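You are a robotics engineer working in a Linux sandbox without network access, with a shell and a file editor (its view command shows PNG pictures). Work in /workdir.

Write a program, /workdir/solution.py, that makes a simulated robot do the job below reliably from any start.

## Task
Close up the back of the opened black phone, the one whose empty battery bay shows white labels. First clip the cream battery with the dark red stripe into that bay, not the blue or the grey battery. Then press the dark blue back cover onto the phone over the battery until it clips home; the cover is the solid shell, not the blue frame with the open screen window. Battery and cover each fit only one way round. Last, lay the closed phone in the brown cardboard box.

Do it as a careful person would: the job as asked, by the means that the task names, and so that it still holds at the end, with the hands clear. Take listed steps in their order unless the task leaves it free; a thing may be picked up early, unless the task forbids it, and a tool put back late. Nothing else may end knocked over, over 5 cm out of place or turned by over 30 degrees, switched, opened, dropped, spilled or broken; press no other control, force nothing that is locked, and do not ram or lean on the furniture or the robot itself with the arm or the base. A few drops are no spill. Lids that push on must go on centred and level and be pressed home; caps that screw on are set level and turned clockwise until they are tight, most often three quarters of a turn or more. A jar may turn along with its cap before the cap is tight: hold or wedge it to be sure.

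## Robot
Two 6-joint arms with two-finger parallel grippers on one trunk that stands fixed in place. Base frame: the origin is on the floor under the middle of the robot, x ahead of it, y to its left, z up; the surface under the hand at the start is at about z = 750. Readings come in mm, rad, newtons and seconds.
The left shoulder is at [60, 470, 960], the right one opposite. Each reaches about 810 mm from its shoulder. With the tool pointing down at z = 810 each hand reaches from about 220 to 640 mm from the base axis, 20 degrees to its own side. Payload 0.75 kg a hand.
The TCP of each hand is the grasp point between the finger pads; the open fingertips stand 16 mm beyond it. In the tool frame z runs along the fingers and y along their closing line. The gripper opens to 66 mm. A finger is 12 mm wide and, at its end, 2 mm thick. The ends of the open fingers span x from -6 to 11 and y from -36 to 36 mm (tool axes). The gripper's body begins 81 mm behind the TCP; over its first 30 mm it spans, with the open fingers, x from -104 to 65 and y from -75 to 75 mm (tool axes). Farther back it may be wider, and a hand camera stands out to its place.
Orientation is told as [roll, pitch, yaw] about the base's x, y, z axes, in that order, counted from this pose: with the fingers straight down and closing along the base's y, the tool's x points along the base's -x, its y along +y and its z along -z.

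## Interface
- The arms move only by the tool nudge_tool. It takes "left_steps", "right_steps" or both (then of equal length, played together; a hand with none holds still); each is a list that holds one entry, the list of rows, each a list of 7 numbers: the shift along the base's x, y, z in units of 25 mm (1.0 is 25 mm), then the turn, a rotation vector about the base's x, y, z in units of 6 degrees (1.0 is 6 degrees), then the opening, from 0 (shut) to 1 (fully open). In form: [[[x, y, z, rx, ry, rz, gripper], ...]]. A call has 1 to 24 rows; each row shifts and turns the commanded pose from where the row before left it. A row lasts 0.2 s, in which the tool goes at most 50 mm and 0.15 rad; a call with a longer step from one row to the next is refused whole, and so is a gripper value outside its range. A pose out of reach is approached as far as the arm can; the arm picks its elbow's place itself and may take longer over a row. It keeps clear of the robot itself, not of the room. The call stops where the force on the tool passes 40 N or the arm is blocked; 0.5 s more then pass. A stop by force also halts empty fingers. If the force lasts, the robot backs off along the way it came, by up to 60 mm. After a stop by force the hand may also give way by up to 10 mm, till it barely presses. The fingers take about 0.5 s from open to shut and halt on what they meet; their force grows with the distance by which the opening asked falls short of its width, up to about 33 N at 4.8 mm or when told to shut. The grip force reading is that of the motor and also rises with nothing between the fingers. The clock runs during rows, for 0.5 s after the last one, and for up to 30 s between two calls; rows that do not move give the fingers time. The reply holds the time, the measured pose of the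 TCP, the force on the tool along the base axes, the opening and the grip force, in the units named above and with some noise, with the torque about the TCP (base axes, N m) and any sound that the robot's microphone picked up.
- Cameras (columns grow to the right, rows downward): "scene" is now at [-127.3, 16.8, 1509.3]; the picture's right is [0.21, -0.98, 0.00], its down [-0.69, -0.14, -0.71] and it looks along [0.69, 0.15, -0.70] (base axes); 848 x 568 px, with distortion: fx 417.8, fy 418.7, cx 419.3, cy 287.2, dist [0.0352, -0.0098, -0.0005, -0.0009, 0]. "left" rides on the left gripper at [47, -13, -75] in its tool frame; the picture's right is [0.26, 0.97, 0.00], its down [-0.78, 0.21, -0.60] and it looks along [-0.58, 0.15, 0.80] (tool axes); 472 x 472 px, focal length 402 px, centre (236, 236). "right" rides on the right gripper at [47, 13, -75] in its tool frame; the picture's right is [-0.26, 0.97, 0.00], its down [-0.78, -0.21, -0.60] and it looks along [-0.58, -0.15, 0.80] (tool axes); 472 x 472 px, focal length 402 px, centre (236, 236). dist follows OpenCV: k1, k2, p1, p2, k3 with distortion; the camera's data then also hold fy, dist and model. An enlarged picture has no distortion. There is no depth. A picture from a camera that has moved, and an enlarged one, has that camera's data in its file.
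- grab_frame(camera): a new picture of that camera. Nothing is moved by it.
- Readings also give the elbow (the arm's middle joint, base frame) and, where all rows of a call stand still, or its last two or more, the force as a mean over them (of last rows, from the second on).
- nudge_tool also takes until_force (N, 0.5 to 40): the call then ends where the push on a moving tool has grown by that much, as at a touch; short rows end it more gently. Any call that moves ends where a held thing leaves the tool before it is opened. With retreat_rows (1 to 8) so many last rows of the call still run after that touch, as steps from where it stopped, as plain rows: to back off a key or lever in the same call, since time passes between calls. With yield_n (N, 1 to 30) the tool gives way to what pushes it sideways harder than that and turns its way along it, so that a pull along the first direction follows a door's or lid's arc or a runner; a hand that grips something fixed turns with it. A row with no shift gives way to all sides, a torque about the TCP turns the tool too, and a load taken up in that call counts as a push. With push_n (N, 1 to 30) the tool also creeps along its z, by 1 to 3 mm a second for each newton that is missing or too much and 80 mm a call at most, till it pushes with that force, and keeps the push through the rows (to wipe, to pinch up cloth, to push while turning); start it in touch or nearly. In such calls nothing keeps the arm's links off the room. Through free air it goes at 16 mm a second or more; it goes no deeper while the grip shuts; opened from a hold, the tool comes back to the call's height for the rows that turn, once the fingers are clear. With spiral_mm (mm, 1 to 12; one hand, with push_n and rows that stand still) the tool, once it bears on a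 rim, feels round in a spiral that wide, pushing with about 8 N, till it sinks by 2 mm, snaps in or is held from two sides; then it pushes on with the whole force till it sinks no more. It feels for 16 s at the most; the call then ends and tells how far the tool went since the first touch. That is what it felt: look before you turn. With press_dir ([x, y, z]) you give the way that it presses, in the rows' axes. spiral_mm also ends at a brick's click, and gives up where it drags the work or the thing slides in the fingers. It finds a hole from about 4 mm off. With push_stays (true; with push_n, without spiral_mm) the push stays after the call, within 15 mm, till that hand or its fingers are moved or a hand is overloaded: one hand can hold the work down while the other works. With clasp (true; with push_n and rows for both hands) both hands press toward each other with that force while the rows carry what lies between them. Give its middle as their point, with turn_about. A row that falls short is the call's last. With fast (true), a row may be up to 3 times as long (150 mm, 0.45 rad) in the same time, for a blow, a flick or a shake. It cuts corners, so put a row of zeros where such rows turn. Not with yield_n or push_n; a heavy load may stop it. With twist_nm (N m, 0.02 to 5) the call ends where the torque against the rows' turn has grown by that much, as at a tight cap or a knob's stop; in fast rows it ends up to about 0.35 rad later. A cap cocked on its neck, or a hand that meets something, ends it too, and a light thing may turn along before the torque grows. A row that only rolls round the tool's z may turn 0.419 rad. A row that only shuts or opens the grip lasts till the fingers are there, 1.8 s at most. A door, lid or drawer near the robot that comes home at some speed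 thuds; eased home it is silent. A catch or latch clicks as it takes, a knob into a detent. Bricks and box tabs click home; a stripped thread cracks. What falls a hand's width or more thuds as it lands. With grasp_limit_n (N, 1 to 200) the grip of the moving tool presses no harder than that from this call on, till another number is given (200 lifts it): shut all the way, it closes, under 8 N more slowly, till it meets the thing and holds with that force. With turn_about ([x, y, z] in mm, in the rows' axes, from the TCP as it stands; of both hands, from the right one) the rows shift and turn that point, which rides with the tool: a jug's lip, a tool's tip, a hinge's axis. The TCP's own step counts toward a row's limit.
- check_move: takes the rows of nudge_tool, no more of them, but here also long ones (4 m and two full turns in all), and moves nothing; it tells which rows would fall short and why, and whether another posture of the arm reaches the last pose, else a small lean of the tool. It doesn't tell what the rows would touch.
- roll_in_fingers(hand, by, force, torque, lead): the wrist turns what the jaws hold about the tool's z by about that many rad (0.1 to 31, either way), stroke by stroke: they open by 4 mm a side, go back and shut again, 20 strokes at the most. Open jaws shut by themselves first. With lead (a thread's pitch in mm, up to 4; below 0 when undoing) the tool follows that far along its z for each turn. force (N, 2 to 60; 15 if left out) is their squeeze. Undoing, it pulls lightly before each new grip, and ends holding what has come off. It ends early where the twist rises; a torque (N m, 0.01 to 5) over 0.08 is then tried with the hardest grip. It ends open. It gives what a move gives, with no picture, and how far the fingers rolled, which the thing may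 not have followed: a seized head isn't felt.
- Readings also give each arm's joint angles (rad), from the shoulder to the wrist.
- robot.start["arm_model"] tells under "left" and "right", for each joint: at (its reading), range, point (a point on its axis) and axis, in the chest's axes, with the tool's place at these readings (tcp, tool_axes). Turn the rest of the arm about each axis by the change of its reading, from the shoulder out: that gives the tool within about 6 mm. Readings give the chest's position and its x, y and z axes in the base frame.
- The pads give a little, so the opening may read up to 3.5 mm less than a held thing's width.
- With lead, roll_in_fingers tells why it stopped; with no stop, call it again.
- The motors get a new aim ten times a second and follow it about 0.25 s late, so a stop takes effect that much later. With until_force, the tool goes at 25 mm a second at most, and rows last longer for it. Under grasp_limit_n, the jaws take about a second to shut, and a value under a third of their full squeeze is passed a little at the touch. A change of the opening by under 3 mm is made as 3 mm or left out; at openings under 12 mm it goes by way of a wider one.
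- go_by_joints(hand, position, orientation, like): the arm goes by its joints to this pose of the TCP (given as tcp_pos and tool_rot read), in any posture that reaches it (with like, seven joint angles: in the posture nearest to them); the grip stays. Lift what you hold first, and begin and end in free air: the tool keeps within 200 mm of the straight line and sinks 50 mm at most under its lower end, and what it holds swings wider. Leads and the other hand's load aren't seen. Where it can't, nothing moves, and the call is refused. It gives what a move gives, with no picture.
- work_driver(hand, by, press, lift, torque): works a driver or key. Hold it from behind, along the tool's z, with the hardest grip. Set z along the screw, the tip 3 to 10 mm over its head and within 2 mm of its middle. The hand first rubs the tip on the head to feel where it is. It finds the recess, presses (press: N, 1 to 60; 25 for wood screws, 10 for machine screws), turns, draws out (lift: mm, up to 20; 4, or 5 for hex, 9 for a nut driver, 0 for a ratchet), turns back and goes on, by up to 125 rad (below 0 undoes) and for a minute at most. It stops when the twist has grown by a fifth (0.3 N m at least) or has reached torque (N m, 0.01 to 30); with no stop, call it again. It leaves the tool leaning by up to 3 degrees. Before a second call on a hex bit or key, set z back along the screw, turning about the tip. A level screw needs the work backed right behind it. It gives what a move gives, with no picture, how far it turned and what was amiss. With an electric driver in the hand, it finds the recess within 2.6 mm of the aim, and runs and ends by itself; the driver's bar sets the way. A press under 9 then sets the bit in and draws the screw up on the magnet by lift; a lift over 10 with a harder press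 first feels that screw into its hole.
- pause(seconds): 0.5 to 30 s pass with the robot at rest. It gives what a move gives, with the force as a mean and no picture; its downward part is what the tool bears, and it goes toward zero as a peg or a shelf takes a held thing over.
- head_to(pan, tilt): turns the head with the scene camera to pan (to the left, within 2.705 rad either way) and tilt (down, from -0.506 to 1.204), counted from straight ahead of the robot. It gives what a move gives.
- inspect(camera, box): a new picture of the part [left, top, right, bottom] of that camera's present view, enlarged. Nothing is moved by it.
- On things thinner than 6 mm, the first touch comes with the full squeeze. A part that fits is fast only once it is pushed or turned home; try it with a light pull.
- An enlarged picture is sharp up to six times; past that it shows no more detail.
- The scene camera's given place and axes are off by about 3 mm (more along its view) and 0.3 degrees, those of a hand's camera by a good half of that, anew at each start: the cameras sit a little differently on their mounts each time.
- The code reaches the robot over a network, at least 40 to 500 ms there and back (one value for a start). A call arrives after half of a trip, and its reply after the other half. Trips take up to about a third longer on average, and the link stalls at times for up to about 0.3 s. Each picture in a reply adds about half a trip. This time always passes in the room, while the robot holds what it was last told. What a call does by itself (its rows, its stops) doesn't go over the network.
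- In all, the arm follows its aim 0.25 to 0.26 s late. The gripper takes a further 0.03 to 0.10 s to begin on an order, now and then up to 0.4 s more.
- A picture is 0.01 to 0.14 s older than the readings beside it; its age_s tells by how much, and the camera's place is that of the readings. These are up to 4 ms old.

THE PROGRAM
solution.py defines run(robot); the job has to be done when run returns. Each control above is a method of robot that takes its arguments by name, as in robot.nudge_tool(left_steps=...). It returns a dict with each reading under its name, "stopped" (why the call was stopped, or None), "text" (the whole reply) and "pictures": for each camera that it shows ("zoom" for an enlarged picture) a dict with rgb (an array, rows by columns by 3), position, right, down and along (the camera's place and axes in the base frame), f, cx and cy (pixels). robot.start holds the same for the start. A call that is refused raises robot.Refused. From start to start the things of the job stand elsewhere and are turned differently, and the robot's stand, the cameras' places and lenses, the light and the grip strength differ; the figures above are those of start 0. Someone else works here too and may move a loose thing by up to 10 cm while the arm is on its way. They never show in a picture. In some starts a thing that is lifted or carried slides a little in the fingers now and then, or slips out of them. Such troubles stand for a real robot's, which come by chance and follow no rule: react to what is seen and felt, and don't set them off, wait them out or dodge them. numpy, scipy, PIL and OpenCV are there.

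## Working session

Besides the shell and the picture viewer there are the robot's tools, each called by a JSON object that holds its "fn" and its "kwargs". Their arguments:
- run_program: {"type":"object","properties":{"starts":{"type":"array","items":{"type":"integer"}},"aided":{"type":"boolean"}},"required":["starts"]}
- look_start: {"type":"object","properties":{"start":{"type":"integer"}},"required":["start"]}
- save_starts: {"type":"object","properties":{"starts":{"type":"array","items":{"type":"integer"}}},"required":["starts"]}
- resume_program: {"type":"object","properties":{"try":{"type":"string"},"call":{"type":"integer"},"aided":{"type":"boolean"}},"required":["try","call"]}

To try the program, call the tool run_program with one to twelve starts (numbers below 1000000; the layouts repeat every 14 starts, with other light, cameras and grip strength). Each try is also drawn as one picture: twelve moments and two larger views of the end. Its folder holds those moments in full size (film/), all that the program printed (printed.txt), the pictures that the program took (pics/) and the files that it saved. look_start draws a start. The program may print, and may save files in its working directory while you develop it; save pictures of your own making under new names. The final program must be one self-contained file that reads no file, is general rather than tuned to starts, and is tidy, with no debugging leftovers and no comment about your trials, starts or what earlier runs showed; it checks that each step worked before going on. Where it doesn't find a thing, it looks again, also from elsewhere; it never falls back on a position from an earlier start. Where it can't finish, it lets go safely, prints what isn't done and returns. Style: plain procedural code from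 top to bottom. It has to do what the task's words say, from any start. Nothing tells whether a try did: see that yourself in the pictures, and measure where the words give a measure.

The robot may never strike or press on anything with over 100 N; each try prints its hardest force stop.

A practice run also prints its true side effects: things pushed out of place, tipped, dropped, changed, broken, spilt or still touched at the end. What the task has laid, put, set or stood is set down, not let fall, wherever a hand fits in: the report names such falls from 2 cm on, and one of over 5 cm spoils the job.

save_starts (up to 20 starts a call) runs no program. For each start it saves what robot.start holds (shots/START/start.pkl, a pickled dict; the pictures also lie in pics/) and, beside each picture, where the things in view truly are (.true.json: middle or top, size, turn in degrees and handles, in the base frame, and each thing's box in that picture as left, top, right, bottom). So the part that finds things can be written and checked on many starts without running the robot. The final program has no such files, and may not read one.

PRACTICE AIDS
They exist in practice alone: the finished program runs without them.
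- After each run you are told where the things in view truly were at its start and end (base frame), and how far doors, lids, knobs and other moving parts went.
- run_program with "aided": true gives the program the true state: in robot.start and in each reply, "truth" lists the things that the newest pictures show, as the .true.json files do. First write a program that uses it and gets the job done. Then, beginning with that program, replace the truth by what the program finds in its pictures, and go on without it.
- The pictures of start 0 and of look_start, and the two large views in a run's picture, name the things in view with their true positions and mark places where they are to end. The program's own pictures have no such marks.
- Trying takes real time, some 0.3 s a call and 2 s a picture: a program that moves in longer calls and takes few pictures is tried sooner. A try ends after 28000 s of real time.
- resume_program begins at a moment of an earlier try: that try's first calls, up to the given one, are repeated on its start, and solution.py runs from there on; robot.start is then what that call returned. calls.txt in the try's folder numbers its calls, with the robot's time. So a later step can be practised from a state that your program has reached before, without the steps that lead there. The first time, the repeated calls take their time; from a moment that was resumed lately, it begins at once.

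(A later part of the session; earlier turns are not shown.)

```bash
cd /workdir && cat src/a_motion.py src/c_room.py
```

```text
"""Close up a keypad phone: clip in its battery, press on its back cover, lay it in the box.

Poses are 4x4 matrices in the base frame (mm). The head camera finds things, each hand's camera
measures them against its own fingers, and every step is looked at before the next one begins.
"""
import itertools

import cv2
import numpy as np
from numpy.linalg import inv, norm
from scipy import ndimage
from scipy.spatial.transform import Rotation

HANDS = ("left", "right")
SIDE = {"left": 1, "right": -1}
BENCH = 750.0
FULL_OPEN = 66.0
QUARTERS = (0, 90, 180, 270)
JOINTS = [0, 1, 3, 4, 5, 6]
DOWN = np.diag([-1.0, 1.0, -1.0, 1.0])
SLACK = np.array([0.8, 2.0, 3.0, 1.5, 3.0, 2.0]) / 1000   # a joint is not turned back for less than this (rad)
GIVE = np.array([0, 5.4, 3.8, 0, 0, 0]) / 1e6             # rad per N mm of shoulder and elbow
SAGGED = np.array([0, 5, 8, 0, -3.5, 0]) / 1000           # how the commands lead the joints after a stop (rad)
STRETCHED = 0.9                                           # elbow angle (rad) under which the arm is nearly straight

world = {"snaps": 0, "setbacks": 0, "bodies": {}}
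arms = {hand: {} for hand in HANDS}


class Trouble(Exception):
    """A step went wrong; the text says how."""


# ---------------------------------------------------------------- geometry

def shift(x=0.0, y=0.0, z=0.0):
    pose = np.eye(4)
    pose[:3, 3] = x, y, z
    return pose


def spin(vector):
    pose = np.eye(4)
    pose[:3, :3] = Rotation.from_rotvec(vector).as_matrix()
    return pose


def turn(x=0.0, y=0.0, z=0.0):
    return spin(np.radians([x, y, z]))


def rotvec(pose):
    return Rotation.from_matrix(pose[:3, :3]).as_rotvec()


def apply(pose, points):
    return np.asarray(points, float) @ pose[:3, :3].T + pose[:3, 3]


def placed(position, pose):
    """The orientation of pose at another position."""
    result = pose.copy()
    result[:3, 3] = position
    return result


def yaw_of(pose):
    return np.degrees(np.arctan2(pose[1, 0], pose[0, 0]))


def tilt_of(pose):
    return np.degrees(np.arccos(np.clip(pose[2, 2], -1, 1)))


def level(pose):
    return placed(pose[:3, 3], turn(z=yaw_of(pose)))


def gap_between(goal, pose):
    """Shift (mm) and rotation vector (rad) that lead from pose to goal."""
    return np.r_[goal[:3, 3] - pose[:3, 3], rotvec(goal @ inv(pose))]


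# ---------------------------------------------------------------- arms

def call(name, **arguments):
    reply = getattr(world["robot"], name)(**arguments)
    if "left_tcp_pos" in reply:
        world["readings"] = reply
    world["snaps"] += "snap" in str(reply.get("heard", ""))
    return reply


def other(hand):
    return HANDS[1 - HANDS.index(hand)]


def reading(hand, name):
    return np.array(world["readings"][f"{hand}_{name}"])


def read_pose(hand):
    pose = shift(*reading(hand, "tcp_pos"))
    pose[:3, :3] = Rotation.from_euler("xyz", reading(hand, "tool_rot")).as_matrix()
    return pose @ DOWN


def tool_pose(hand):
    """The tool's pose, with the error of the read orientation taken out."""
    pose = read_pose(hand)
    return placed(pose[:3, 3], arms[hand]["skew"] @ pose)


def forward(hand, angles):
    """The read pose of the tool at these joint angles, and its Jacobian."""
    model = world["robot"].start["arm_model"][hand]
    chain = shift(*world["robot"].start["chest position"])
    axes, points = [], []
    for joint, angle in zip(JOINTS, angles):
        axis, point = np.array(model["axis"][joint]), np.array(model["point"][joint])
        axes.append(chain[:3, :3] @ axis)
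        points.append(apply(chain, point))
        chain = chain @ shift(*point) @ spin(axis * (angle - model["at"][joint])) @ shift(*-point)
    tool = shift(*model["tcp"])
    tool[:3, :3] = Rotation.from_matrix(np.transpose(model["tool_axes"])).as_matrix()
    tool = chain @ tool
    return tool, np.vstack([np.cross(axes, tool[:3, 3] - points).T, np.transpose(axes)])


def solve(hand, pose, angles):
    """Joint angles near the given ones for a read pose, or None if it is out of reach."""
    angles = np.array(angles, float)
    for _ in range(40):
        tool, jacobian = forward(hand, angles)
        step = np.linalg.lstsq(jacobian, gap_between(pose, tool), rcond=None)[0]
        angles += step / max(1.0, abs(step).max() / 0.3)
        if abs(step).max() < 1e-5:
            return angles
    return None


def joints_now(hand):
    angles = reading(hand, "joint angles")[JOINTS]
    exact = solve(hand, read_pose(hand), angles)
    return angles if exact is None else exact


def joints_for(hand, goal):
    """Joint angles that bring the tool to goal, clear of the trunk and with some travel to spare, or None."""
    model = world["robot"].start["arm_model"][hand]
    pose = placed(goal[:3, 3], inv(arms[hand]["skew"]) @ goal)
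    knuckles = apply(pose, list(itertools.product((-8, 8), (-33, 33), [-65])))
    angles = solve(hand, pose, np.array(model["at"])[JOINTS])
    if angles is None or knuckles[:, 0].min() < 208 - 0.3 * (goal[2, 3] - BENCH - 22):
        return None
    angles = (angles + np.pi) % (2 * np.pi) - np.pi
    low, high = np.array(model["range"])[JOINTS].T
    inside = np.all(angles > low + 0.03) and np.all(angles < high - 0.03)
    return angles if inside and angles[2] > 0.4 and angles[4] > 0.2 else None


def reach(hand, goal):
    angles = joints_for(hand, goal)
    if angles is None:
        raise Trouble(f"the {hand} arm cannot reach {np.round(goal[:3, 3])}")
    return angles


def friction(hand, angles):
    """By how much each joint's command must lead the joint to keep it moving (rad)."""
    lever = abs(forward(hand, angles)[1][2, 1])
    return np.array([3.0, 2.8 + 0.0375 * lever, 8.0, 2.0, 3.5, 2.5]) / 1000


def send(hand, rows, **options):
    return call("nudge_tool", **{f"{hand}_steps": [[list(map(float, row)) for row in rows]]}, **options)


def still_rows(hand, count):
    return [[0.0] * 6 + [arms[hand]["opening"] / FULL_OPEN]] * count


def rows_between(hand, commands):
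    """Rows that lead the commanded pose through these joint angles."""
    poses = [forward(hand, angles)[0] for angles in commands]
    rows = []
    for before, after in zip(poses, poses[1:]):
        step = gap_between(after, before)
        pieces = int(np.ceil(max(norm(step[:3]) / 48, norm(step[3:]) / 0.145, 1)))
        rows += [[*step[:3] / 25 / pieces, *np.degrees(step[3:]) / 6 / pieces, arms[hand]["opening"] / FULL_OPEN]] * pieces
    return rows


def play(hand, rows):
    for index in range(0, len(rows), 24):
        stopped = send(hand, rows[index:index + 24])["stopped"]
        if stopped:
            arms[hand]["lead"] = SAGGED.copy()
            raise Trouble(f"the {hand} arm was stopped: {stopped}")


def way_to(hand, goal, pace):
    """Joint angles along the straight way to goal, about pace mm apart."""
    first, last = joints_now(hand), reach(hand, goal)
    origin = read_pose(hand)[:3, 3]
    swing = abs(last - first)[[0, 3, 4, 5]].sum()
    count = int(np.ceil(max(norm(goal[:3, 3] - origin) / pace, swing / min(0.13, 0.012 * pace), 2)))
    return [moved_to(hand, first + part * (last - first), origin + part * (goal[:3, 3] - origin))
            for part in np.arange(1, count + 1) / count]


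def moved_to(hand, angles, position):
    """Joint angles that bring the tool to position, turned as it is at the given angles."""
    result = solve(hand, placed(position, forward(hand, angles)[0]), angles)
    return angles if result is None else result


def in_turns(way, stretched):
    """The way, with shoulder and elbow taking turns where a nearly straight arm has them turn opposite ways.

    Their friction together would read as a force that stops the arm. The joint that lifts the hand goes first.
    """
    result = way[:1]
    for angles in way[1:]:
        step = angles - result[-1]
        if min(angles[2], result[-1][2]) > stretched or step[1] * step[2] >= 0:
            result.append(angles)
            continue
        pieces = int(np.ceil(abs(step[2]) / 0.07))
        for _ in range(pieces):
            lifted, there = result[-1] + np.minimum(step, 0) * [0, 1, 1, 0, 0, 0] / pieces, result[-1] + step / pieces
            result += [lifted, lifted, there, there]
    return result


def follow(hand, way, stretched=STRETCHED):
    """Go through a list of joint angles, leading every joint by its friction."""
    arm, first = arms[hand], joints_now(hand)
    width = friction(hand, way[-1])
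    way, lead, dragged = in_turns([first] + way, stretched), arm["lead"], first
    commands = [first + lead]
    for previous, angles in zip(way, way[1:]):
        step = angles - dragged
        moving = abs(step) > np.where(step * lead > 0, 0.0006, SLACK)
        lead = np.where(moving, np.sign(step) * width, np.clip(lead, -width, width))
        if angles[2] < stretched and lead[1] * lead[2] < 0:
            # the joint that waits leans the same way as the one that moves, so that their frictions cancel in the reading
            leaning = np.sign(lead[1:3] @ moving[1:3]) * min(0.6, 3 * (stretched - angles[2]))
            lead[1:3] = np.where(moving[1:3], lead[1:3], leaning * width[1:3])
            commands.append(previous + lead * [1, 0.5, 0.5, 1, 1, 1])
        dragged = np.where(moving, angles, dragged)
        commands.append(angles + lead)
    play(hand, rows_between(hand, commands) + still_rows(hand, 1))
    reached = joints_now(hand)
    arm["lead"] = np.where(abs(reached - first) > 0.012, lead, np.clip(way[-1] + lead - reached, -width, width))


def move(hand, goal, pace=22.0):
    follow(hand, way_to(hand, goal, pace))


def glide(hand, goal):
    """A slow move in touch with the work, which keeps its height even with the arm fairly straight."""
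    follow(hand, way_to(hand, goal, 3), STRETCHED - 0.15)


def bear_down(hand, newtons):
    """Add about this much downward push. Only shoulder and elbow take part, so that the tip does not wander."""
    arm, first = arms[hand], joints_now(hand)
    push = -forward(hand, first)[1][2] * newtons * GIVE
    play(hand, rows_between(hand, [first + arm["lead"] + push * part for part in (0, 0.4, 0.8, 1)]) + still_rows(hand, 2))
    arm["lead"] = arm["lead"] + push - (joints_now(hand) - first)
    return reading(hand, "contact_force")[2]


def ease_off(hand):
    """Take the push off, so that the hand stays where it is when the fingers open."""
    first = joints_now(hand)
    play(hand, rows_between(hand, [first + arms[hand]["lead"] * part for part in (1, 0.5, 0)]) + still_rows(hand, 1))
    arms[hand]["lead"] = first - joints_now(hand)


# ---------------------------------------------------------------- what stands where

TRUNK = (shift(0, 0, 860), np.array([400.0, 1200, 860]))


def remember(name, pose):
    """Keep a thing's place as a block (pose of its top, size); the box is kept as its four walls."""
    if name == "box":
        for side in (-1, 1):
            world["bodies"][f"box end {side}"] = (pose @ shift(x=97.5 * side), np.array([5.0, 170, 60]))
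            world["bodies"][f"box side {side}"] = (pose @ shift(y=82.5 * side), np.array([200.0, 5, 60]))
    else:
        world["bodies"][name.split()[-1]] = (pose, size_of(name))


def remember_stand(name, pose):
    """A part that lies level well above the bench has something under it."""
    _, width, height = size_of(name)
    known = world["bodies"].get(f"{name} stand")
    if lowest(name, pose) > BENCH + 20 and tilt_of(pose) < 6 and (not known or norm((known[0] - pose)[:2, 3]) < 14):
        world["bodies"][f"{name} stand"] = (level(pose) @ shift(z=-height), np.array([58, width + 4, 45]))


def forget(name):
    world["bodies"].pop(name.split()[-1], None)


def bodies_but(*names):
    return [body for name, body in world["bodies"].items() if name not in names]


def lowest(name, pose):
    return apply(pose, corners_of(size_of(name)))[:, 2].min()


def upper_face(name, pose):
    """The frame of the face that is uppermost, in the thing's own frame."""
    return np.eye(4) if pose[2, 2] > 0 else shift(z=-size_of(name)[2]) @ turn(x=180)


def bodies_round(name, pose):
    """All but the thing itself and the stand that it lies on."""
    own = name.split()[-1]
    return bodies_but(own, f"{own} stand") if lowest(name, pose) > BENCH + 20 else bodies_but(own)


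def column(name):
    """The space over and under a thing, as a block."""
    pose, size = world["bodies"][name]
    return shift(z=100) @ level(pose), size + [0, 0, 200]


def clearance(points, bodies):
    """The least distance of the points (the last but one axis) from these blocks; below 0 inside one."""
    least = np.full(np.shape(points)[:-2], 1000.0)
    for pose, size in bodies:
        beyond = abs(apply(inv(pose), points) + [0, 0, size[2] / 2]) - size / 2
        distances = norm(np.maximum(beyond, 0), axis=-1) + np.minimum(beyond.max(axis=-1), 0)
        least = np.minimum(least, distances.min(axis=-1))
    return least


def outline(name):
    """Points round the lower edge of a thing."""
    length, width, height = size_of(name)
    return rim(-length / 2, length / 2, -width / 2, width / 2, 3, -height, 9)[:, :3]


def gripper_points(opening):
    """Points on the fingers and under the rail, the block, the camera and the wrist, in the tool's frame."""
    points = [[x, side * (opening / 2 + thickness), 16.4 - up] for up in range(0, 80, 10) for side in (-1, 1)
              for x in (-1.7 - 0.37 * up, 3.2, 8.1 + 0.3 * up) for thickness in (0, 2.5 + 0.455 * up)]
    for x0, x1, y, z in ((-30, 30, 75, -81), (-104, -42, 27, -92), (42, 65, 26, -66), (-45, 45, 45, -190)):
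        points += itertools.product(np.linspace(x0, x1, 6), np.linspace(-y, y, y // 5), [z])
    return np.array(points)


def overhang(tool):
    """How far the lower parts of the gripper reach out over the back of the bench, where tall things stand."""
    points = apply(tool, gripper_points(FULL_OPEN))
    return max(0.0, points[points[:, 2] < BENCH + 150, 0].max(initial=0) - 380)
```

```bash
cd /workdir && cat src/d_seeing.py src/g_run.py src/z_run.py mains/slips.py mains/res.py
```

```text
# ---------------------------------------------------------------- finding things

FAR_OFF = [30, 30, 30, 6, 6, 10]
NEAR_BY = [10, 10, 8, 4, 4, 8]
ON_BENCH = [8, 8, 0.7, 0.4, 0.4, 6]
STEADY = [4, 4, 2, 0.4, 0.4, 1.5]
KNOWN = [1.5, 1.5, 1.5, 0.5, 0.5, 0.7]
BY_SIDES = [6, 0.4, 4, 0.8, 8, 0.5]
BY_ENDS = [0.4, 6, 4, 8, 0.8, 0.5]
NEAR_AREA = (np.array([350.0, 20.0]), np.array([140.0, 250.0]))
FAR_AREA = (np.array([580.0, 0.0]), np.array([170.0, 250.0]))
SIDE_AREAS = [(np.array([400.0, 380.0 * side]), np.array([200.0, 150.0])) for side in (1, -1)]
TIPPED = [turn(), *(turn(x=angle) for angle in (15, -15, 30, -30)), *(turn(y=angle) for angle in (12, -12, 25, -25))]
TUMBLED = [*(turn(x=angle) for angle in (180, 90, 60, 120, 30, 150)), *(turn(y=angle) for angle in (90, -90, 60, -60, 35, -35))]
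ATTITUDES = {"box": [turn()], "tumbled battery": TUMBLED, "cover": TIPPED + [turn(x=180), turn(x=55), turn(x=-55)]}


def merit_of(shares):
    return np.average(list(shares.values()), weights=[1 + (part == "body") for part in shares])


def head_view(corners):
    """An enlarged picture from the head camera that takes in these points."""
    pixels = project(world["head"], corners)
    limit = np.array(world["head"]["rgb"].shape[1::-1])
    box = np.r_[np.clip(pixels.min(axis=0), 0, limit - 20), np.clip(pixels.max(axis=0), 20, limit)]
    picture = call("inspect", camera="scene", box=[int(edge) for edge in box])["pictures"]["zoom"]
    return view_of(picture, camera_pose(picture))


def area_view(area):
    """An enlarged picture of an area (middle, half size) of the bench."""
    middle, half = area
    return head_view([[*(middle + (half + 30) * [x, y]), z] for x in (-1, 1) for y in (-1, 1) for z in (BENCH, BENCH + 50)])


def hide_arm(view, hand):
    """Mark the part of a head camera's picture that the arm and its load cover."""
    tool, elbow = tool_pose(hand), reading(hand, "elbow")
    cube = 45 * np.array(list(itertools.product((-1, 1), repeat=3)))
    wrist = apply(tool, [0, 0, -200])
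    hide(view, np.vstack([apply(tool, gripper_points(FULL_OPEN)), wrist + cube]))
    hide(view, np.vstack([wrist + cube, elbow + cube]))
    if arms[hand]["load"]:
        hide(view, apply(tool @ arms[hand]["held"], corners_of(size_of(arms[hand]["load"]), 6)))


def hide_box(view, name):
    """The view with the box's walls marked, unless it is the box that is sought."""
    for body, (pose, size) in world["bodies"].items():
        if body.startswith("box") and name != "box":
            hide(view, apply(pose, corners_of(size, 2)))
    return view


def hide_thing(view, name, pose):
    hide(view, apply(pose, corners_of(size_of(name), 1.0)))


def hand_view(hand):
    """A picture from the hand's camera, placed by the corrected pose of the tool, with the fingers masked."""
    arm = arms[hand]
    picture = call("grab_frame", camera=hand)["pictures"][hand]
    tool = camera_pose(picture) @ inv(arm["given mount"])
    tool = placed(tool[:3, 3], arm["skew"] @ tool)
    view = view_of(picture, tool @ arm["mount"])
    view["tool"] = tool
    for side in (-1, 1):
        hide(view, apply(tool, finger_corners(side, reading(hand, "opening"), 0.8)))
    return view


def calibrate(hand):
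    """Find where the camera really sits on the hand from how it sees the open fingers."""
    arm = arms[hand]
    view = view_of(call("grab_frame", camera=hand)["pictures"][hand], arm["given mount"])
    fits = [fit(view, "open fingers", shift(z=depth), [3, 3, 3, 0.05, 0.05, 0.05], (5, 4, 3, 2, 1.2, 0.8, 0.5))
            for depth in (0, -3, 3)]
    fingers, shares = max(fits, key=lambda entry: merit_of(entry[1]))
    arm["mount"] = inv(fingers) @ arm["given mount"]
    log("calibrated", hand, merit_of(shares))
    return merit_of(shares) > 0.85


def colour_at(view, pose, xs, ys, zs=(0, 0)):
    spots = apply(pose, [list(itertools.product(*(np.linspace(*span, 7) for span in (xs, ys, zs))))])
    return np.median(sample(view["rgb"], project(view, spots))[0], axis=0) + 1


def has_colours(view, name, pose):
    """Tell the cream battery with its red stripe and the blue cover from things of like shape."""
    if name == "battery":
        cream, stripe = colour_at(view, pose, (-18, 24), (-4, 15)), colour_at(view, pose, (-20, 24), (-14, -8))
        return cream[0] >= cream[2] and stripe[0] - stripe[1] > 12 + abs(cream[0] - cream[1])
    if name == "tumbled battery":
        cream = colour_at(view, pose, (-18, 24), (-15, 15), (-4, -1))
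        return 1.1 < cream[0] / cream[2] < 1.7 and cream[0] < 1.25 * cream[1] and cream[1] > 0.75 * np.median(view["rgb"])
    if name in ("cover", "closed phone"):
        shell = colour_at(view, pose, (-20, 50), (-20, 20))
        return shell[2] > 1.25 * shell[0]
    return True


def spot(view, name, area):
    """The pose of a thing that lies in the area, level or not, or None."""
    big = name == "box"
    middle = np.array([*area[0], BENCH + (60 if big else 22)])
    best, best_merit = None, 0.68
    for attitude in ATTITUDES.get(name, TIPPED):
        for guess in search(view, name, middle, area[1], np.arange(0, 360, 4), 4 if big else 2, 4, attitude):
            pose, shares = fit(view, name, guess, [10, 10, 4, 3, 3, 10] if big else FAR_OFF,
                               (10, 6, 4, 3, 2) if big else (4, 3, 2, 1.2, 0.8, 0.8))
            if merit_of(shares) > best_merit and BENCH - 15 < pose[2, 3] < BENCH + 80 and has_colours(view, name, pose):
                best, best_merit = pose, merit_of(shares)
                note(view, name, pose, shares)
        if best_merit > 0.8:
            break
    return best


def locate(view, name, guess, loose, span):
    """The best fit of a thing in a hand's picture, from the guess, a search span mm round it, and shaken starts."""
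    guesses = [guess]
    for rise in (0, -9, 9) if span else ():
        guesses += search(view, name, guess[:3, 3] + [0, 0, rise], (span, span), np.arange(-15, 16, 3), 1.5, 2,
                          placed([0, 0, 0], guess))
    fits = [(*fit(view, name, start, loose, (5, 4, 3, 2, 1.2, 0.8, 0.5)), start) for start in guesses]
    pose, shares, guess = max(fits, key=lambda entry: merit_of(entry[1]))
    sight = (pose[:3, 3] - view["pose"][:3, 3]) / norm(pose[:3, 3] - view["pose"][:3, 3])
    for shake in np.random.default_rng(0).normal(size=(24, 7)):
        if merit_of(shares) > 0.97:
            break
        jolt = shake[:6] * np.minimum(loose, 3) / 2
        start = shift(*sight * shake[6] * min(loose[2], 3)) @ pose @ shift(*jolt[:3]) @ turn(*jolt[3:])
        other = fit(view, name, guess, loose, (2.5, 1.8, 1.2, 0.8, 0.5), start)
        if merit_of(other[1]) > merit_of(shares) + 0.02:
            pose, shares = other
    return pose, shares


def look(hand, name, guess, loose=NEAR_BY, span=0, held=None, least=0.6):
    """Where the hand's camera sees a thing, and the view; held is the name and grip of what blocks the view."""
    view = hand_view(hand)
    if held:
        hide_thing(view, held[0], view["tool"] @ held[1])
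    pose, shares = locate(view, name, guess, loose, span)
    note(view, name, pose, shares, (guess, loose, span))
    if merit_of(shares) < least:
        raise Trouble(f"the {name} is not where the {hand} hand expects it")
    return pose, view


def note_phone(view, name, pose):
    """Bring the phone's place up to date from a view in which a part lies on or beside it."""
    hide_thing(view, name, pose)
    phone, shares = locate(view, "plain phone", world["bodies"]["phone"][0], [10, 10, 3, 1, 1, 8], 15)
    note(view, "plain phone", phone, shares)
    if merit_of(shares) > 0.5:
        remember("phone", phone)


def model_for(name, pose):
    return "tumbled battery" if name == "battery" and tilt_of(pose) > 35 else name


def learn_skew(hand, view, seen, lying):
    """Correct the tool's orientation so that a thing seen in the view lies as it is known to; gives its new pose."""
    change = shift(*view["tool"][:3, 3]) @ placed([0, 0, 0], lying @ inv(seen)) @ shift(*-view["tool"][:3, 3])
    arms[hand]["skew"] = placed([0, 0, 0], change) @ arms[hand]["skew"]
    return change @ seen


# ---------------------------------------------------------------- the run

def look_round():
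    """Turn the head to the bench, check both hand cameras, and note what stands where."""
    for hand in HANDS:
        set_opening(hand, FULL_OPEN)
        park(hand)
    call("head_to", pan=0.0, tilt=1.0)
    picture = call("grab_frame", camera="scene")["pictures"]["scene"]
    world["head"] = view_of(picture, camera_pose(picture))
    for hand in HANDS:
        if not calibrate(hand):
            move(hand, shift(260, SIDE[hand] * 90, 900) @ DOWN, 35)
            calibrate(hand)
            park(hand)
    for name in PARTS:
        remember_stand(name, find(name))
    find("box")


def clear_hands():
    """Lay down whatever is still held, and take both hands away."""
    for hand in HANDS:
        if holds(hand):
            set_down(hand, free_place(arms[hand]["load"]))
        arms[hand]["load"] = None
        park(hand)


STEPS = [("find the things", look_round),
         ("clip the battery into the phone", lambda: fit_part("battery", seat_battery)),
         ("press the back cover home", lambda: fit_part("cover", seat_cover)),
         ("lay the phone in the box", box_phone)]
ATTEMPTS = 15


def achieve(text, step):
    """Do a step, and after any trouble do it anew from where things now lie; tells whether it was done."""
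    world["setbacks"] = 0
    for attempt in range(ATTEMPTS):
        try:
            if attempt:
                keep("trouble", step=text)
                clear_hands()
            step()
            return True
        except (Trouble, world["robot"].Refused, np.linalg.LinAlgError, cv2.error) as trouble:
            print(f"Trouble while trying to {text}: {trouble}")
            log(truth())
            world["setbacks"] += 1
    return False


def begin(robot):
    world.update(robot=robot, readings=robot.start, bodies={})
    for hand in HANDS:
        mount = inv(read_pose(hand)) @ camera_pose(robot.start["pictures"][hand])
        arms[hand].update({"skew": np.eye(4), "lead": np.zeros(6), "opening": FULL_OPEN, "load": None,
                           "given mount": mount, "mount": mount})


def run(robot):
    begin(robot)
    undone = [text for text, _ in STEPS]
    for text, step in STEPS:
        world["snaps"] = 0
        if not achieve(text, step):
            break
        undone.remove(text)
    if not achieve("take the hands away", clear_hands):
        undone.append("take the hands away")
    print("Not done: " + ", ".join(undone) if undone else "Done.")
_play=play
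DROPS={}
def play(hand,rows):
    load=arms[hand].get('load')
    if load in DROPS and DROPS[load] and arms[hand]['opening']==0 and np.any(np.array(rows)[:,:6]):
        goal=world['bodies']['phone'][0][:3,3] if load!='closed phone' and 'phone' in world['bodies'] else world['bodies']['box end 1'][0][:3,3]/2+world['bodies']['box end -1'][0][:3,3]/2
        if load=='battery': goal=apply(world['bodies']['phone'][0],[22,0,0])
        p=tool_pose(hand)[:3,3]+25*np.cumsum(np.array(rows)[:,:3],axis=0)
        d=norm((p-goal)[:,:2],axis=1); want=DROPS[load][0]
        hit=np.flatnonzero(d<want) if want>0 else np.flatnonzero(norm((p-p[0])[:,:2],axis=1)>-want)
        if len(hit):
            DROPS[load].pop(0); k=hit[0]+1
            _play(hand,rows[:k]+still_rows(hand,1)); arms[hand]['opening']=min(66,float(reading(hand,'opening'))+8); _play(hand,still_rows(hand,2))
            arms[hand]['load']=None
            raise Trouble('FORCED the held thing left the tool')
    _play(hand,rows)
def test(robot):
    begin(robot); rng=np.random.default_rng(int(robot.start['left_tcp_pos'][0]*10))
    DROPS.update(battery=[rng.choice([rng.uniform(18,55),-rng.uniform(14,35)])],cover=[rng.choice([rng.uniform(20,110),rng.uniform(20,110),-rng.uniform(25,60)])])
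    log(DROPS); work(robot)
def test(robot):
    restore(robot,STATE)
    for h in HANDS: arms[h].setdefault('width',34); arms[h]['lead']=SAGGED.copy() if arms[h]['load'] else arms[h]['lead']
    clear_hands(); work(robot,FIRST)
```

```bash
cd /workdir && cat src/e_handling.py
```

```text
# ---------------------------------------------------------------- handling

def grip_at(x, depth, turned=False, lean=0.0):
    """The tool's pose in a thing's frame, with the fingertips astride it at x and depth mm under its top."""
    return shift(x, 0, -depth) @ turn(z=180 * turned) @ turn(y=lean) @ shift(3.2, 0, 16.4) @ DOWN


def ranked(options, doubt):
    """Options (cost, ...) without their cost, the cheapest first.

    With each setback the costs count for less, so that a move that fails is not chosen again and again.
    """
    luck = np.random.default_rng(world["setbacks"]).normal(size=len(options)) * doubt * max(0, world["setbacks"] - 2)
    return [options[index][1:] for index in np.argsort(luck + [option[0] for option in options])]


def outward(hand, pose):
    way = pose[:2, 3] - [60, 470 * SIDE[hand]]
    return way / norm(way)


def before(hand, goal, height):
    """A pose on the slanting way down to goal, along which no joint has to turn back."""
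    x, y = outward(hand, goal)
    return shift(*height * np.array([-0.35 * x - 0.2 * y * SIDE[hand], -0.35 * y + 0.2 * x * SIDE[hand]])) @ goal @ shift(z=-height)


def set_opening(hand, opening):
    arms[hand]["opening"] = min(opening, FULL_OPEN)
    play(hand, still_rows(hand, 2))


def rise(hand, height, pace=10.0):
    """Lift the hand, drawing it in a little where the arm would become too straight."""
    tool = tool_pose(hand)
    for back in np.linspace(0, 0.5 * height, 6):
        goal = shift(*-back * outward(hand, tool), height) @ tool
        angles = joints_for(hand, goal)
        if angles is not None and angles[2] > 0.72:
            break
    move(hand, goal, pace)


def park(hand):
    """Take the empty hand up and out of the head camera's view."""
    rest = shift(250, SIDE[hand] * 330, 960) @ DOWN
    if norm(tool_pose(hand)[:3, 3] - rest[:3, 3]) > 40:
        if tool_pose(hand)[2, 3] < BENCH + 90:
            rise(hand, BENCH + 110 - tool_pose(hand)[2, 3], 20)
        move(hand, rest, 35)


def hover(hand, tool, opening=FULL_OPEN):
    """Bring the open hand to a pose over the bench, with the other one out of the way."""
    park(other(hand))
    set_opening(hand, opening)
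    if tool_pose(hand)[2, 3] < BENCH + 70:
        rise(hand, BENCH + 85 - tool_pose(hand)[2, 3], 20)
    if tool[2, 3] < BENCH + 110 and norm((tool - tool_pose(hand))[:3, 3]) > 80:
        move(hand, before(hand, tool, 25), 30)   # the arm sags over a long way
    move(hand, tool, 20)


def lookouts(name):
    """Views in which to seek a thing, each with its area: with the head first, then with each hand from above."""
    for area in ([FAR_AREA, NEAR_AREA] if name == "box" else [NEAR_AREA, FAR_AREA]) + SIDE_AREAS:
        for hand in HANDS:
            park(hand)
        yield area_view(area), area
    for hand, (x, yaw, lean) in itertools.product(HANDS, ((180, 0, 0), (320, 0, 0), (520, 180, 32))):
        tool = shift(x, SIDE[hand] * 90, 950) @ turn(z=yaw - lean * SIDE[hand]) @ turn(y=lean) @ DOWN
        if joints_for(hand, tool) is not None:
            hover(hand, tool)
            yield hand_view(hand), (np.array([x + 80.0, SIDE[hand] * 90]), np.array([130.0, 130.0]))


def examine(name, model, pose):
    """Look from close by at a part that lies awkwardly, and at the phone beside it; gives its pose, or None."""
    length, _, height = size_of(name)
    middle, options = apply(pose, [0, 0, -height / 2]), []
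    for hand, yaw in itertools.product(HANDS, range(0, 360, 30)):
        tool = before(hand, shift(*middle) @ turn(z=yaw) @ grip_at(-15 - length / 4, 0), 65)
        angles, ray = joints_for(hand, tool), middle - (tool @ arms[hand]["mount"])[:3, 3]
        if angles is not None and angles[2] > 0.75:
            squarely = abs(ray @ pose[:3, 2]) / norm(ray)
            options.append((0.1 * abs(angles[5]) + 0.2 * (hand != PARTS[name]["hand"]) + overhang(tool) / 100 - squarely, hand, tool))
    if not options:
        return None
    hand, tool = ranked(options, 0.05)[0]
    hover(hand, tool)
    view = hand_view(hand)
    pose, shares = locate(view, model, pose, FAR_OFF, 25)
    note(view, model, pose, shares, tag=true_pose(name))
    if merit_of(shares) < 0.65 or not has_colours(view, model, pose):
        return None
    if model != name:
        flipped = pose @ shift(z=-height) @ turn(x=180)
        front, back = (pose, flipped) if apply(inv(pose), view["pose"][:3, 3])[2] > 0 else (flipped, pose)
        pose = front if has_colours(view, name, front) else back
    if "phone" in world["bodies"]:
        note_phone(view, name, pose)
    return pose


def at_phone(name, pose, margin):
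    return "phone" in world["bodies"] and clearance(apply(pose, outline(name)), [column("phone")]) < margin


def find(name):
    """Seek a thing, starting with both hands out of the way."""
    for view, area in lookouts(name):
        near = np.all(abs(area[0] - NEAR_AREA[0]) < NEAR_AREA[1])
        for model in (name, "tumbled battery") if name == "battery" and near else (name,):
            pose = spot(hide_box(view, name), model, area)
            if pose is not None and 40 < tilt_of(pose) < 140:
                ray = pose[:3, 3] - view["pose"][:3, 3]
                pose = shift(*ray * (BENCH - lowest(name, pose)) / ray[2]) @ pose
            if pose is not None and name in PARTS and (tilt_of(pose) > 5 or at_phone(name, pose, 10)):
                pose = examine(name, model, pose)
            if pose is not None:
                remember(name, pose)
                return pose
    raise Trouble(f"the {name} is nowhere to be seen")


def width_in(name, grip):
    return abs(grip[:3, 1]) @ size_of(name)


def finger_room(hand, tool, opening, bodies):
    """How far the gripper keeps from these bodies on its slanting way down to tool."""
    return clearance(np.vstack([apply(before(hand, tool, height), gripper_points(opening)) for height in (3, 12, 24, 40)]), bodies)


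def grip_room(hand, name, pose, grip):
    """The room that the fingers have for this grip; 0 if the thing lies too steeply or the arm does not reach."""
    tool = pose @ grip
    stops = [joints_for(hand, before(hand, tool, height)) for height in (0, 45)]
    room = finger_room(hand, tool, min(width_in(name, grip) + 15, FULL_OPEN), bodies_round(name, pose))
    return room * (room > 2 and all(stop is not None for stop in stops) and abs(tool[2, 1]) < 0.28 and tool[2, 2] < -0.85)


def choose_grip(name, pose, goal, depth, hands, turns, spread=(0, -0.12, 0.12, -0.24, 0.24, -0.34, 0.34)):
    """The hand and grip that bring a thing from pose to goal with the fingers clear, or None.

    The first hand is preferred. A leaning thing rocks when it is touched, so it is taken deeper where there is room.
    """
    face, options = upper_face(name, pose), []
    extras = (0, 3) if tilt_of(pose @ face) > 8 else (0,)
    for hand, turned, x, deeper in itertools.product(hands, turns, size_of(name)[0] * np.array(spread), extras):
        grip = face @ grip_at(x, depth + deeper, turned)
        room, last = grip_room(hand, name, pose, grip), joints_for(hand, shift(z=5) @ goal @ grip)
        if room and last is not None:
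            first = joints_for(hand, pose @ grip)
            sunk = lowest(name, pose) - apply(pose @ grip, gripper_points(width_in(name, grip) + 15))[:, 2].min()
            cost = 4 * hands.index(hand) + 2 * abs(last[5] - first[5]) + 0.15 * abs(x) + 2 * max(0, 10 - room)
            cost += 40 * max(0, 0.8 - first[2]) + 0.15 * overhang(pose @ grip) + 5 * max(0, sunk + 0.5) - 2.5 * deeper
            options.append((cost, hand, grip))
    return ranked(options, 0.7)[0] if options else None


def sight(hand, name, pose, tool, opening=FULL_OPEN):
    """Bring the open hand to the pose tool and find there a thing that lies about at pose."""
    hover(hand, tool, opening)
    seen, view = look(hand, name, pose, span=25)
    if norm(seen[:3, 3] - pose[:3, 3]) > 24 or norm(rotvec(seen @ inv(pose))) > 0.3:
        raise Trouble(f"the {name} has been moved")
    if name.endswith("phone") and tilt_of(pose) < 3 and tilt_of(seen) < 8:
        return learn_skew(hand, view, seen, level(pose))
    return seen


def unhook(hand, name, pose):
    """Draw a thing that was taken beside a stand away from it, so that it does not catch there on lifting."""
    points = apply(pose, outline(name))
    for body, stand in world["bodies"].items():
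        if body.endswith("stand") and lowest(name, pose) < BENCH + 20 and clearance(points, [stand]) < 5:
            away = min(points[:, :2] - stand[0][:2, 3], key=norm)
            move(hand, shift(*12 * away / norm(away), 2) @ tool_pose(hand), 4)


def pick_up(hand, name, pose, grip, tolerance):
    """Take a thing that lies about at pose; tolerance is how far the fingers may be off the grip (tool axes)."""
    width = width_in(name, grip)
    aside = max(0, size_of(name)[0] / 2 - 35)
    pose = sight(hand, name, pose, before(hand, pose @ grip, 55) @ shift(x=aside), width + 15)
    if aside:
        move(hand, before(hand, pose @ grip, 45), 10)
    for _ in range(6):
        for height in (22, 9, 0):
            move(hand, before(hand, pose @ grip, height), 5)
            pose, view = look(hand, name, pose)
        miss = (inv(pose @ grip) @ view["tool"])[:3, 3]
        log("miss", miss)
        if np.all(abs(miss) < tolerance):
            break
        move(hand, before(hand, pose @ grip, 35), 10)
    else:
        raise Trouble(f"the fingers do not come to the right place at the {name}")
    arms[hand].update(load=name, held=inv(grip @ shift(miss[0], 0, miss[2])), width=width)
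    forget(name)
    remember_stand(name, pose)
    set_opening(hand, 0)
    if abs(reading(hand, "opening") + 1 - width) > 3.5:
        set_opening(hand, width + 15)
        arms[hand]["load"] = None
        raise Trouble(f"the fingers missed the {name}")
    unhook(hand, name, pose)
    rise(hand, 16, 6)
    return in_hand(hand)


def holds(hand):
    return arms[hand]["load"] is not None and reading(hand, "opening") > arms[hand]["width"] - 5


def in_hand(hand):
    """Measure anew how the load sits in the fingers: its pose in the tool's frame."""
    arm = arms[hand]
    if not holds(hand):
        raise Trouble(f"the {arm['load']} has slipped out of the fingers")
    pose, view = look(hand, arm["load"], tool_pose(hand) @ arm["held"], BY_SIDES if abs(arm["held"][1, 1]) > 0.7 else BY_ENDS)
    arm["held"] = inv(view["tool"]) @ pose
    return arm["held"]


def carry(hand, goal):
    """Bring the tool with its load to goal, no higher than it takes to clear what stands in the way."""
    arm = arms[hand]
    way = [joints_now(hand)] + way_to(hand, goal, 16)
    points = np.vstack([apply(arm["held"], outline(arm["load"])), gripper_points(reading(hand, "opening"))])
    heights = np.arange(0, 130, 4)
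    needs = []
    for angles in way:
        pose = forward(hand, angles)[0]
        lifted = apply(placed(pose[:3, 3], arm["skew"] @ pose), points) + heights[:, None, None] * [0, 0, 1]
        blocked = (clearance(lifted, bodies_but()) < 11) | (lifted[..., 2].min(axis=1) < BENCH + 11)
        needs.append(heights[blocked].max(initial=-4) + 4)
    steps = np.arange(len(way))
    lifts = (needs - 12 * np.maximum(abs(steps[:, None] - steps) - 1, 0)).max(axis=1)
    stops = [(way[0], lift) for lift in range(12, lifts[0], 12)] + list(zip(way, lifts))
    stops += [(way[-1], lift) for lift in range(0, lifts[-1], 12)[::-1]]
    follow(hand, [moved_to(hand, angles, forward(hand, angles)[0][:3, 3] + [0, 0, lift]) for angles, lift in stops])


def press(hand, most):
    """Bear down until something snaps or the hand stands with a push of most newtons, then ease off."""
    snaps = world["snaps"]
    for _ in range(25):
        height = tool_pose(hand)[2, 3]
        push = bear_down(hand, 3.0)
        log("press", reading(hand, "contact_force"), tool_pose(hand)[:3, 3])
        standing = height - tool_pose(hand)[2, 3] < 1.0
        if (push >= most and standing) or norm(reading(hand, "contact_force")) > 32 or world["snaps"] > snaps:
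            break
    ease_off(hand)


def let_go(hand, wider=12.0):
    set_opening(hand, reading(hand, "opening") + wider)
    arms[hand]["load"] = None
    rise(hand, 24, 8)


def set_down(hand, place):
    """Lay the load down at place, with the fingers pointing straight down."""
    arm = arms[hand]
    tool = place @ inv(arm["held"])
    tool = placed(tool[:3, 3], turn(z=np.degrees(np.arctan2(-tool[0, 1], tool[1, 1]))) @ DOWN)
    tool = shift(z=BENCH - lowest(arm["load"], tool @ arm["held"])) @ tool
    carry(hand, before(hand, tool, 18))
    move(hand, before(hand, tool, 3), 5)
    press(hand, 8)
    let_go(hand)


def shove(hand, start, stride):
    """Lower the nearly shut fingers to the pose start and push along stride."""
    set_opening(hand, 14)
    for height in (25, 0):
        move(hand, before(hand, start, height), 8)
    glide(hand, shift(*stride) @ start)
    rise(hand, 25, 8)


def push_clear(name, pose):
    """Slide a thing that gives the fingers no hold out into the open, with the fingertips behind it or on its top."""
    others, points, corners = bodies_round(name, pose), apply(pose, outline(name)), apply(pose, corners_of(size_of(name)))
    middle, axis = corners.mean(axis=0), pose[:3, np.argmin(abs(pose[2, :2]))]
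    options = []
    for quarter, distance in itertools.product(QUARTERS, (45, 80)):
        frame = shift(*middle) @ turn(z=np.degrees(np.arctan2(axis[1], axis[0])) + quarter)
        stride = distance * frame[:3, 0]
        steps = np.linspace(0 * stride, stride, 5)
        rooms = clearance(points + steps[:, None], others)
        astray = np.maximum(0, abs(middle[:2] + stride[:2] - [300, 0]) - [35, 200]).sum()
        way_cost = 2 * astray - min(rooms[-1], 30) + 8 * max(0, min(rooms[0], 8) - min(rooms[1:])) + 0.1 * distance
        x, _, z = np.min(sorted(apply(inv(frame), corners), key=lambda corner: corner[0])[:4], axis=0)
        touches = [(5, shift(x - 15, 0, z + 0.5)), (13, shift(x - 15, 0, z + 3.5) @ turn(y=25))]
        touches += [(0, shift(z=size_of(name)[2] / 2 - 6))] if abs(pose[2, 2]) > 0.96 else []
        for hand, yaw, (cost, touch) in itertools.product(HANDS, QUARTERS, touches):
            start, lookout = frame @ touch @ turn(z=yaw) @ grip_at(0, 0), frame @ turn(z=yaw) @ grip_at(-25, -65)
            stops = [joints_for(hand, stop) for stop in (start, shift(*stride) @ start, lookout)]
            if all(stop is not None and stop[2] > 0.75 for stop in stops):
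                room = min(finger_room(hand, shift(*step) @ start, 14, others + [TRUNK]) for step in steps)
                cost += way_cost + 6 * max(0, 8 - room) + 0.1 * overhang(start) + abs(stops[0][5])
                options.append((cost, hand, start, stride, lookout))
    if not options:
        raise Trouble(f"no hand reaches the {name}")
    hand, start, stride, lookout = ranked(options, 2)[0]
    log("push clear", name, hand, round(min(option[0] for option in options)), stride, start[:3, 3] - middle)
    seen = sight(hand, name, pose, lookout)
    shove(hand, shift(*(seen - pose)[:3, 3]) @ start, stride)


def edge_grips(name, pose):
    """Grips for a part that lies any way up, the handiest first: (hand, grip, quarter, lean).

    quarter turns the part's frame so that its upper edge lies at +x; lean is that of the tool in the turned frame.
    """
    options = []
    for hand, quarter, turned, outer in itertools.product(HANDS, QUARTERS, (False, True), (1, 0.5, 0, -0.5)):
        frame = pose @ turn(z=quarter)
        length, width, height = abs(turn(z=quarter)[:3, :3]) @ size_of(name)
        slope = (np.degrees(np.arctan2(frame[2, 0], frame[2, 2])) + 90) % 360 - 90
        if width > 56 or abs(frame[2, 1]) > 0.45 or not -10 < slope < 190 or (slope > 35 and outer < 1):
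            continue
        back = 20 * np.clip((slope - 100) // 25, 0, 2)
        depth = (1 + 3 * outer) * frame[2, 0] ** 2 + (0.3 if height < 6 else 1.5) - back / 20
        grip = (turn(z=quarter) @ shift(outer * (length / 2 - 6), 0, -height / 2) @ turn(y=slope - back)
                @ grip_at(0, depth, turned))
        stops = [joints_for(hand, before(hand, pose @ grip, up)) for up in (0, 55)]
        room = finger_room(hand, pose @ grip, min(width + 15, FULL_OPEN), bodies_round(name, pose) + [TRUNK])
        if room > 2 and all(stop is not None and stop[2] > 0.75 for stop in stops):
            cost = 2 * max(0, 10 - room) + 30 * abs(frame[2, 1]) + abs(stops[0][5]) + 0.3 * overhang(pose @ grip) + 2 * abs(outer)
            options.append((cost, hand, grip, quarter, slope - back))
    return ranked(options, 1.5)


def swing_down(name, hand, grip, quarter, lean, place):
    """The tool's poses that stand a part on its far edge and lower it toward lying face up at place, as far as they can."""
    length, _, height = abs(turn(z=quarter)[:3, :3]) @ size_of(name)
    hinge, first = place @ turn(z=quarter) @ shift(-length / 2, 0, -height), np.clip(lean - 35, 0, 78)
    held = shift(length / 2, 0, height) @ turn(z=-quarter) @ grip
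    start = hinge @ turn(y=-first) @ held
    arc = [apply(hinge @ turn(y=-slope) @ held, [3.2, 0, 13]) for slope in np.linspace(first, min(first, 15), 8)]
    tools, gripper = [], gripper_points(FULL_OPEN)
    for pinch in arc:
        points = apply(shift(*pinch - arc[0]) @ start, gripper)
        if clearance(points, bodies_but(name) + [TRUNK]) < 8 or points[gripper[:, 2] < -60, 2].min() < BENCH + 12:
            break
        tools.append(shift(*pinch - arc[0]) @ start)
    stops = [joints_for(hand, tool) for tool in tools + [shift(z=40) @ start]]
    return tools if all(stop is not None and stop[2] > 0.75 for stop in stops) and not overhang(start) else []
```

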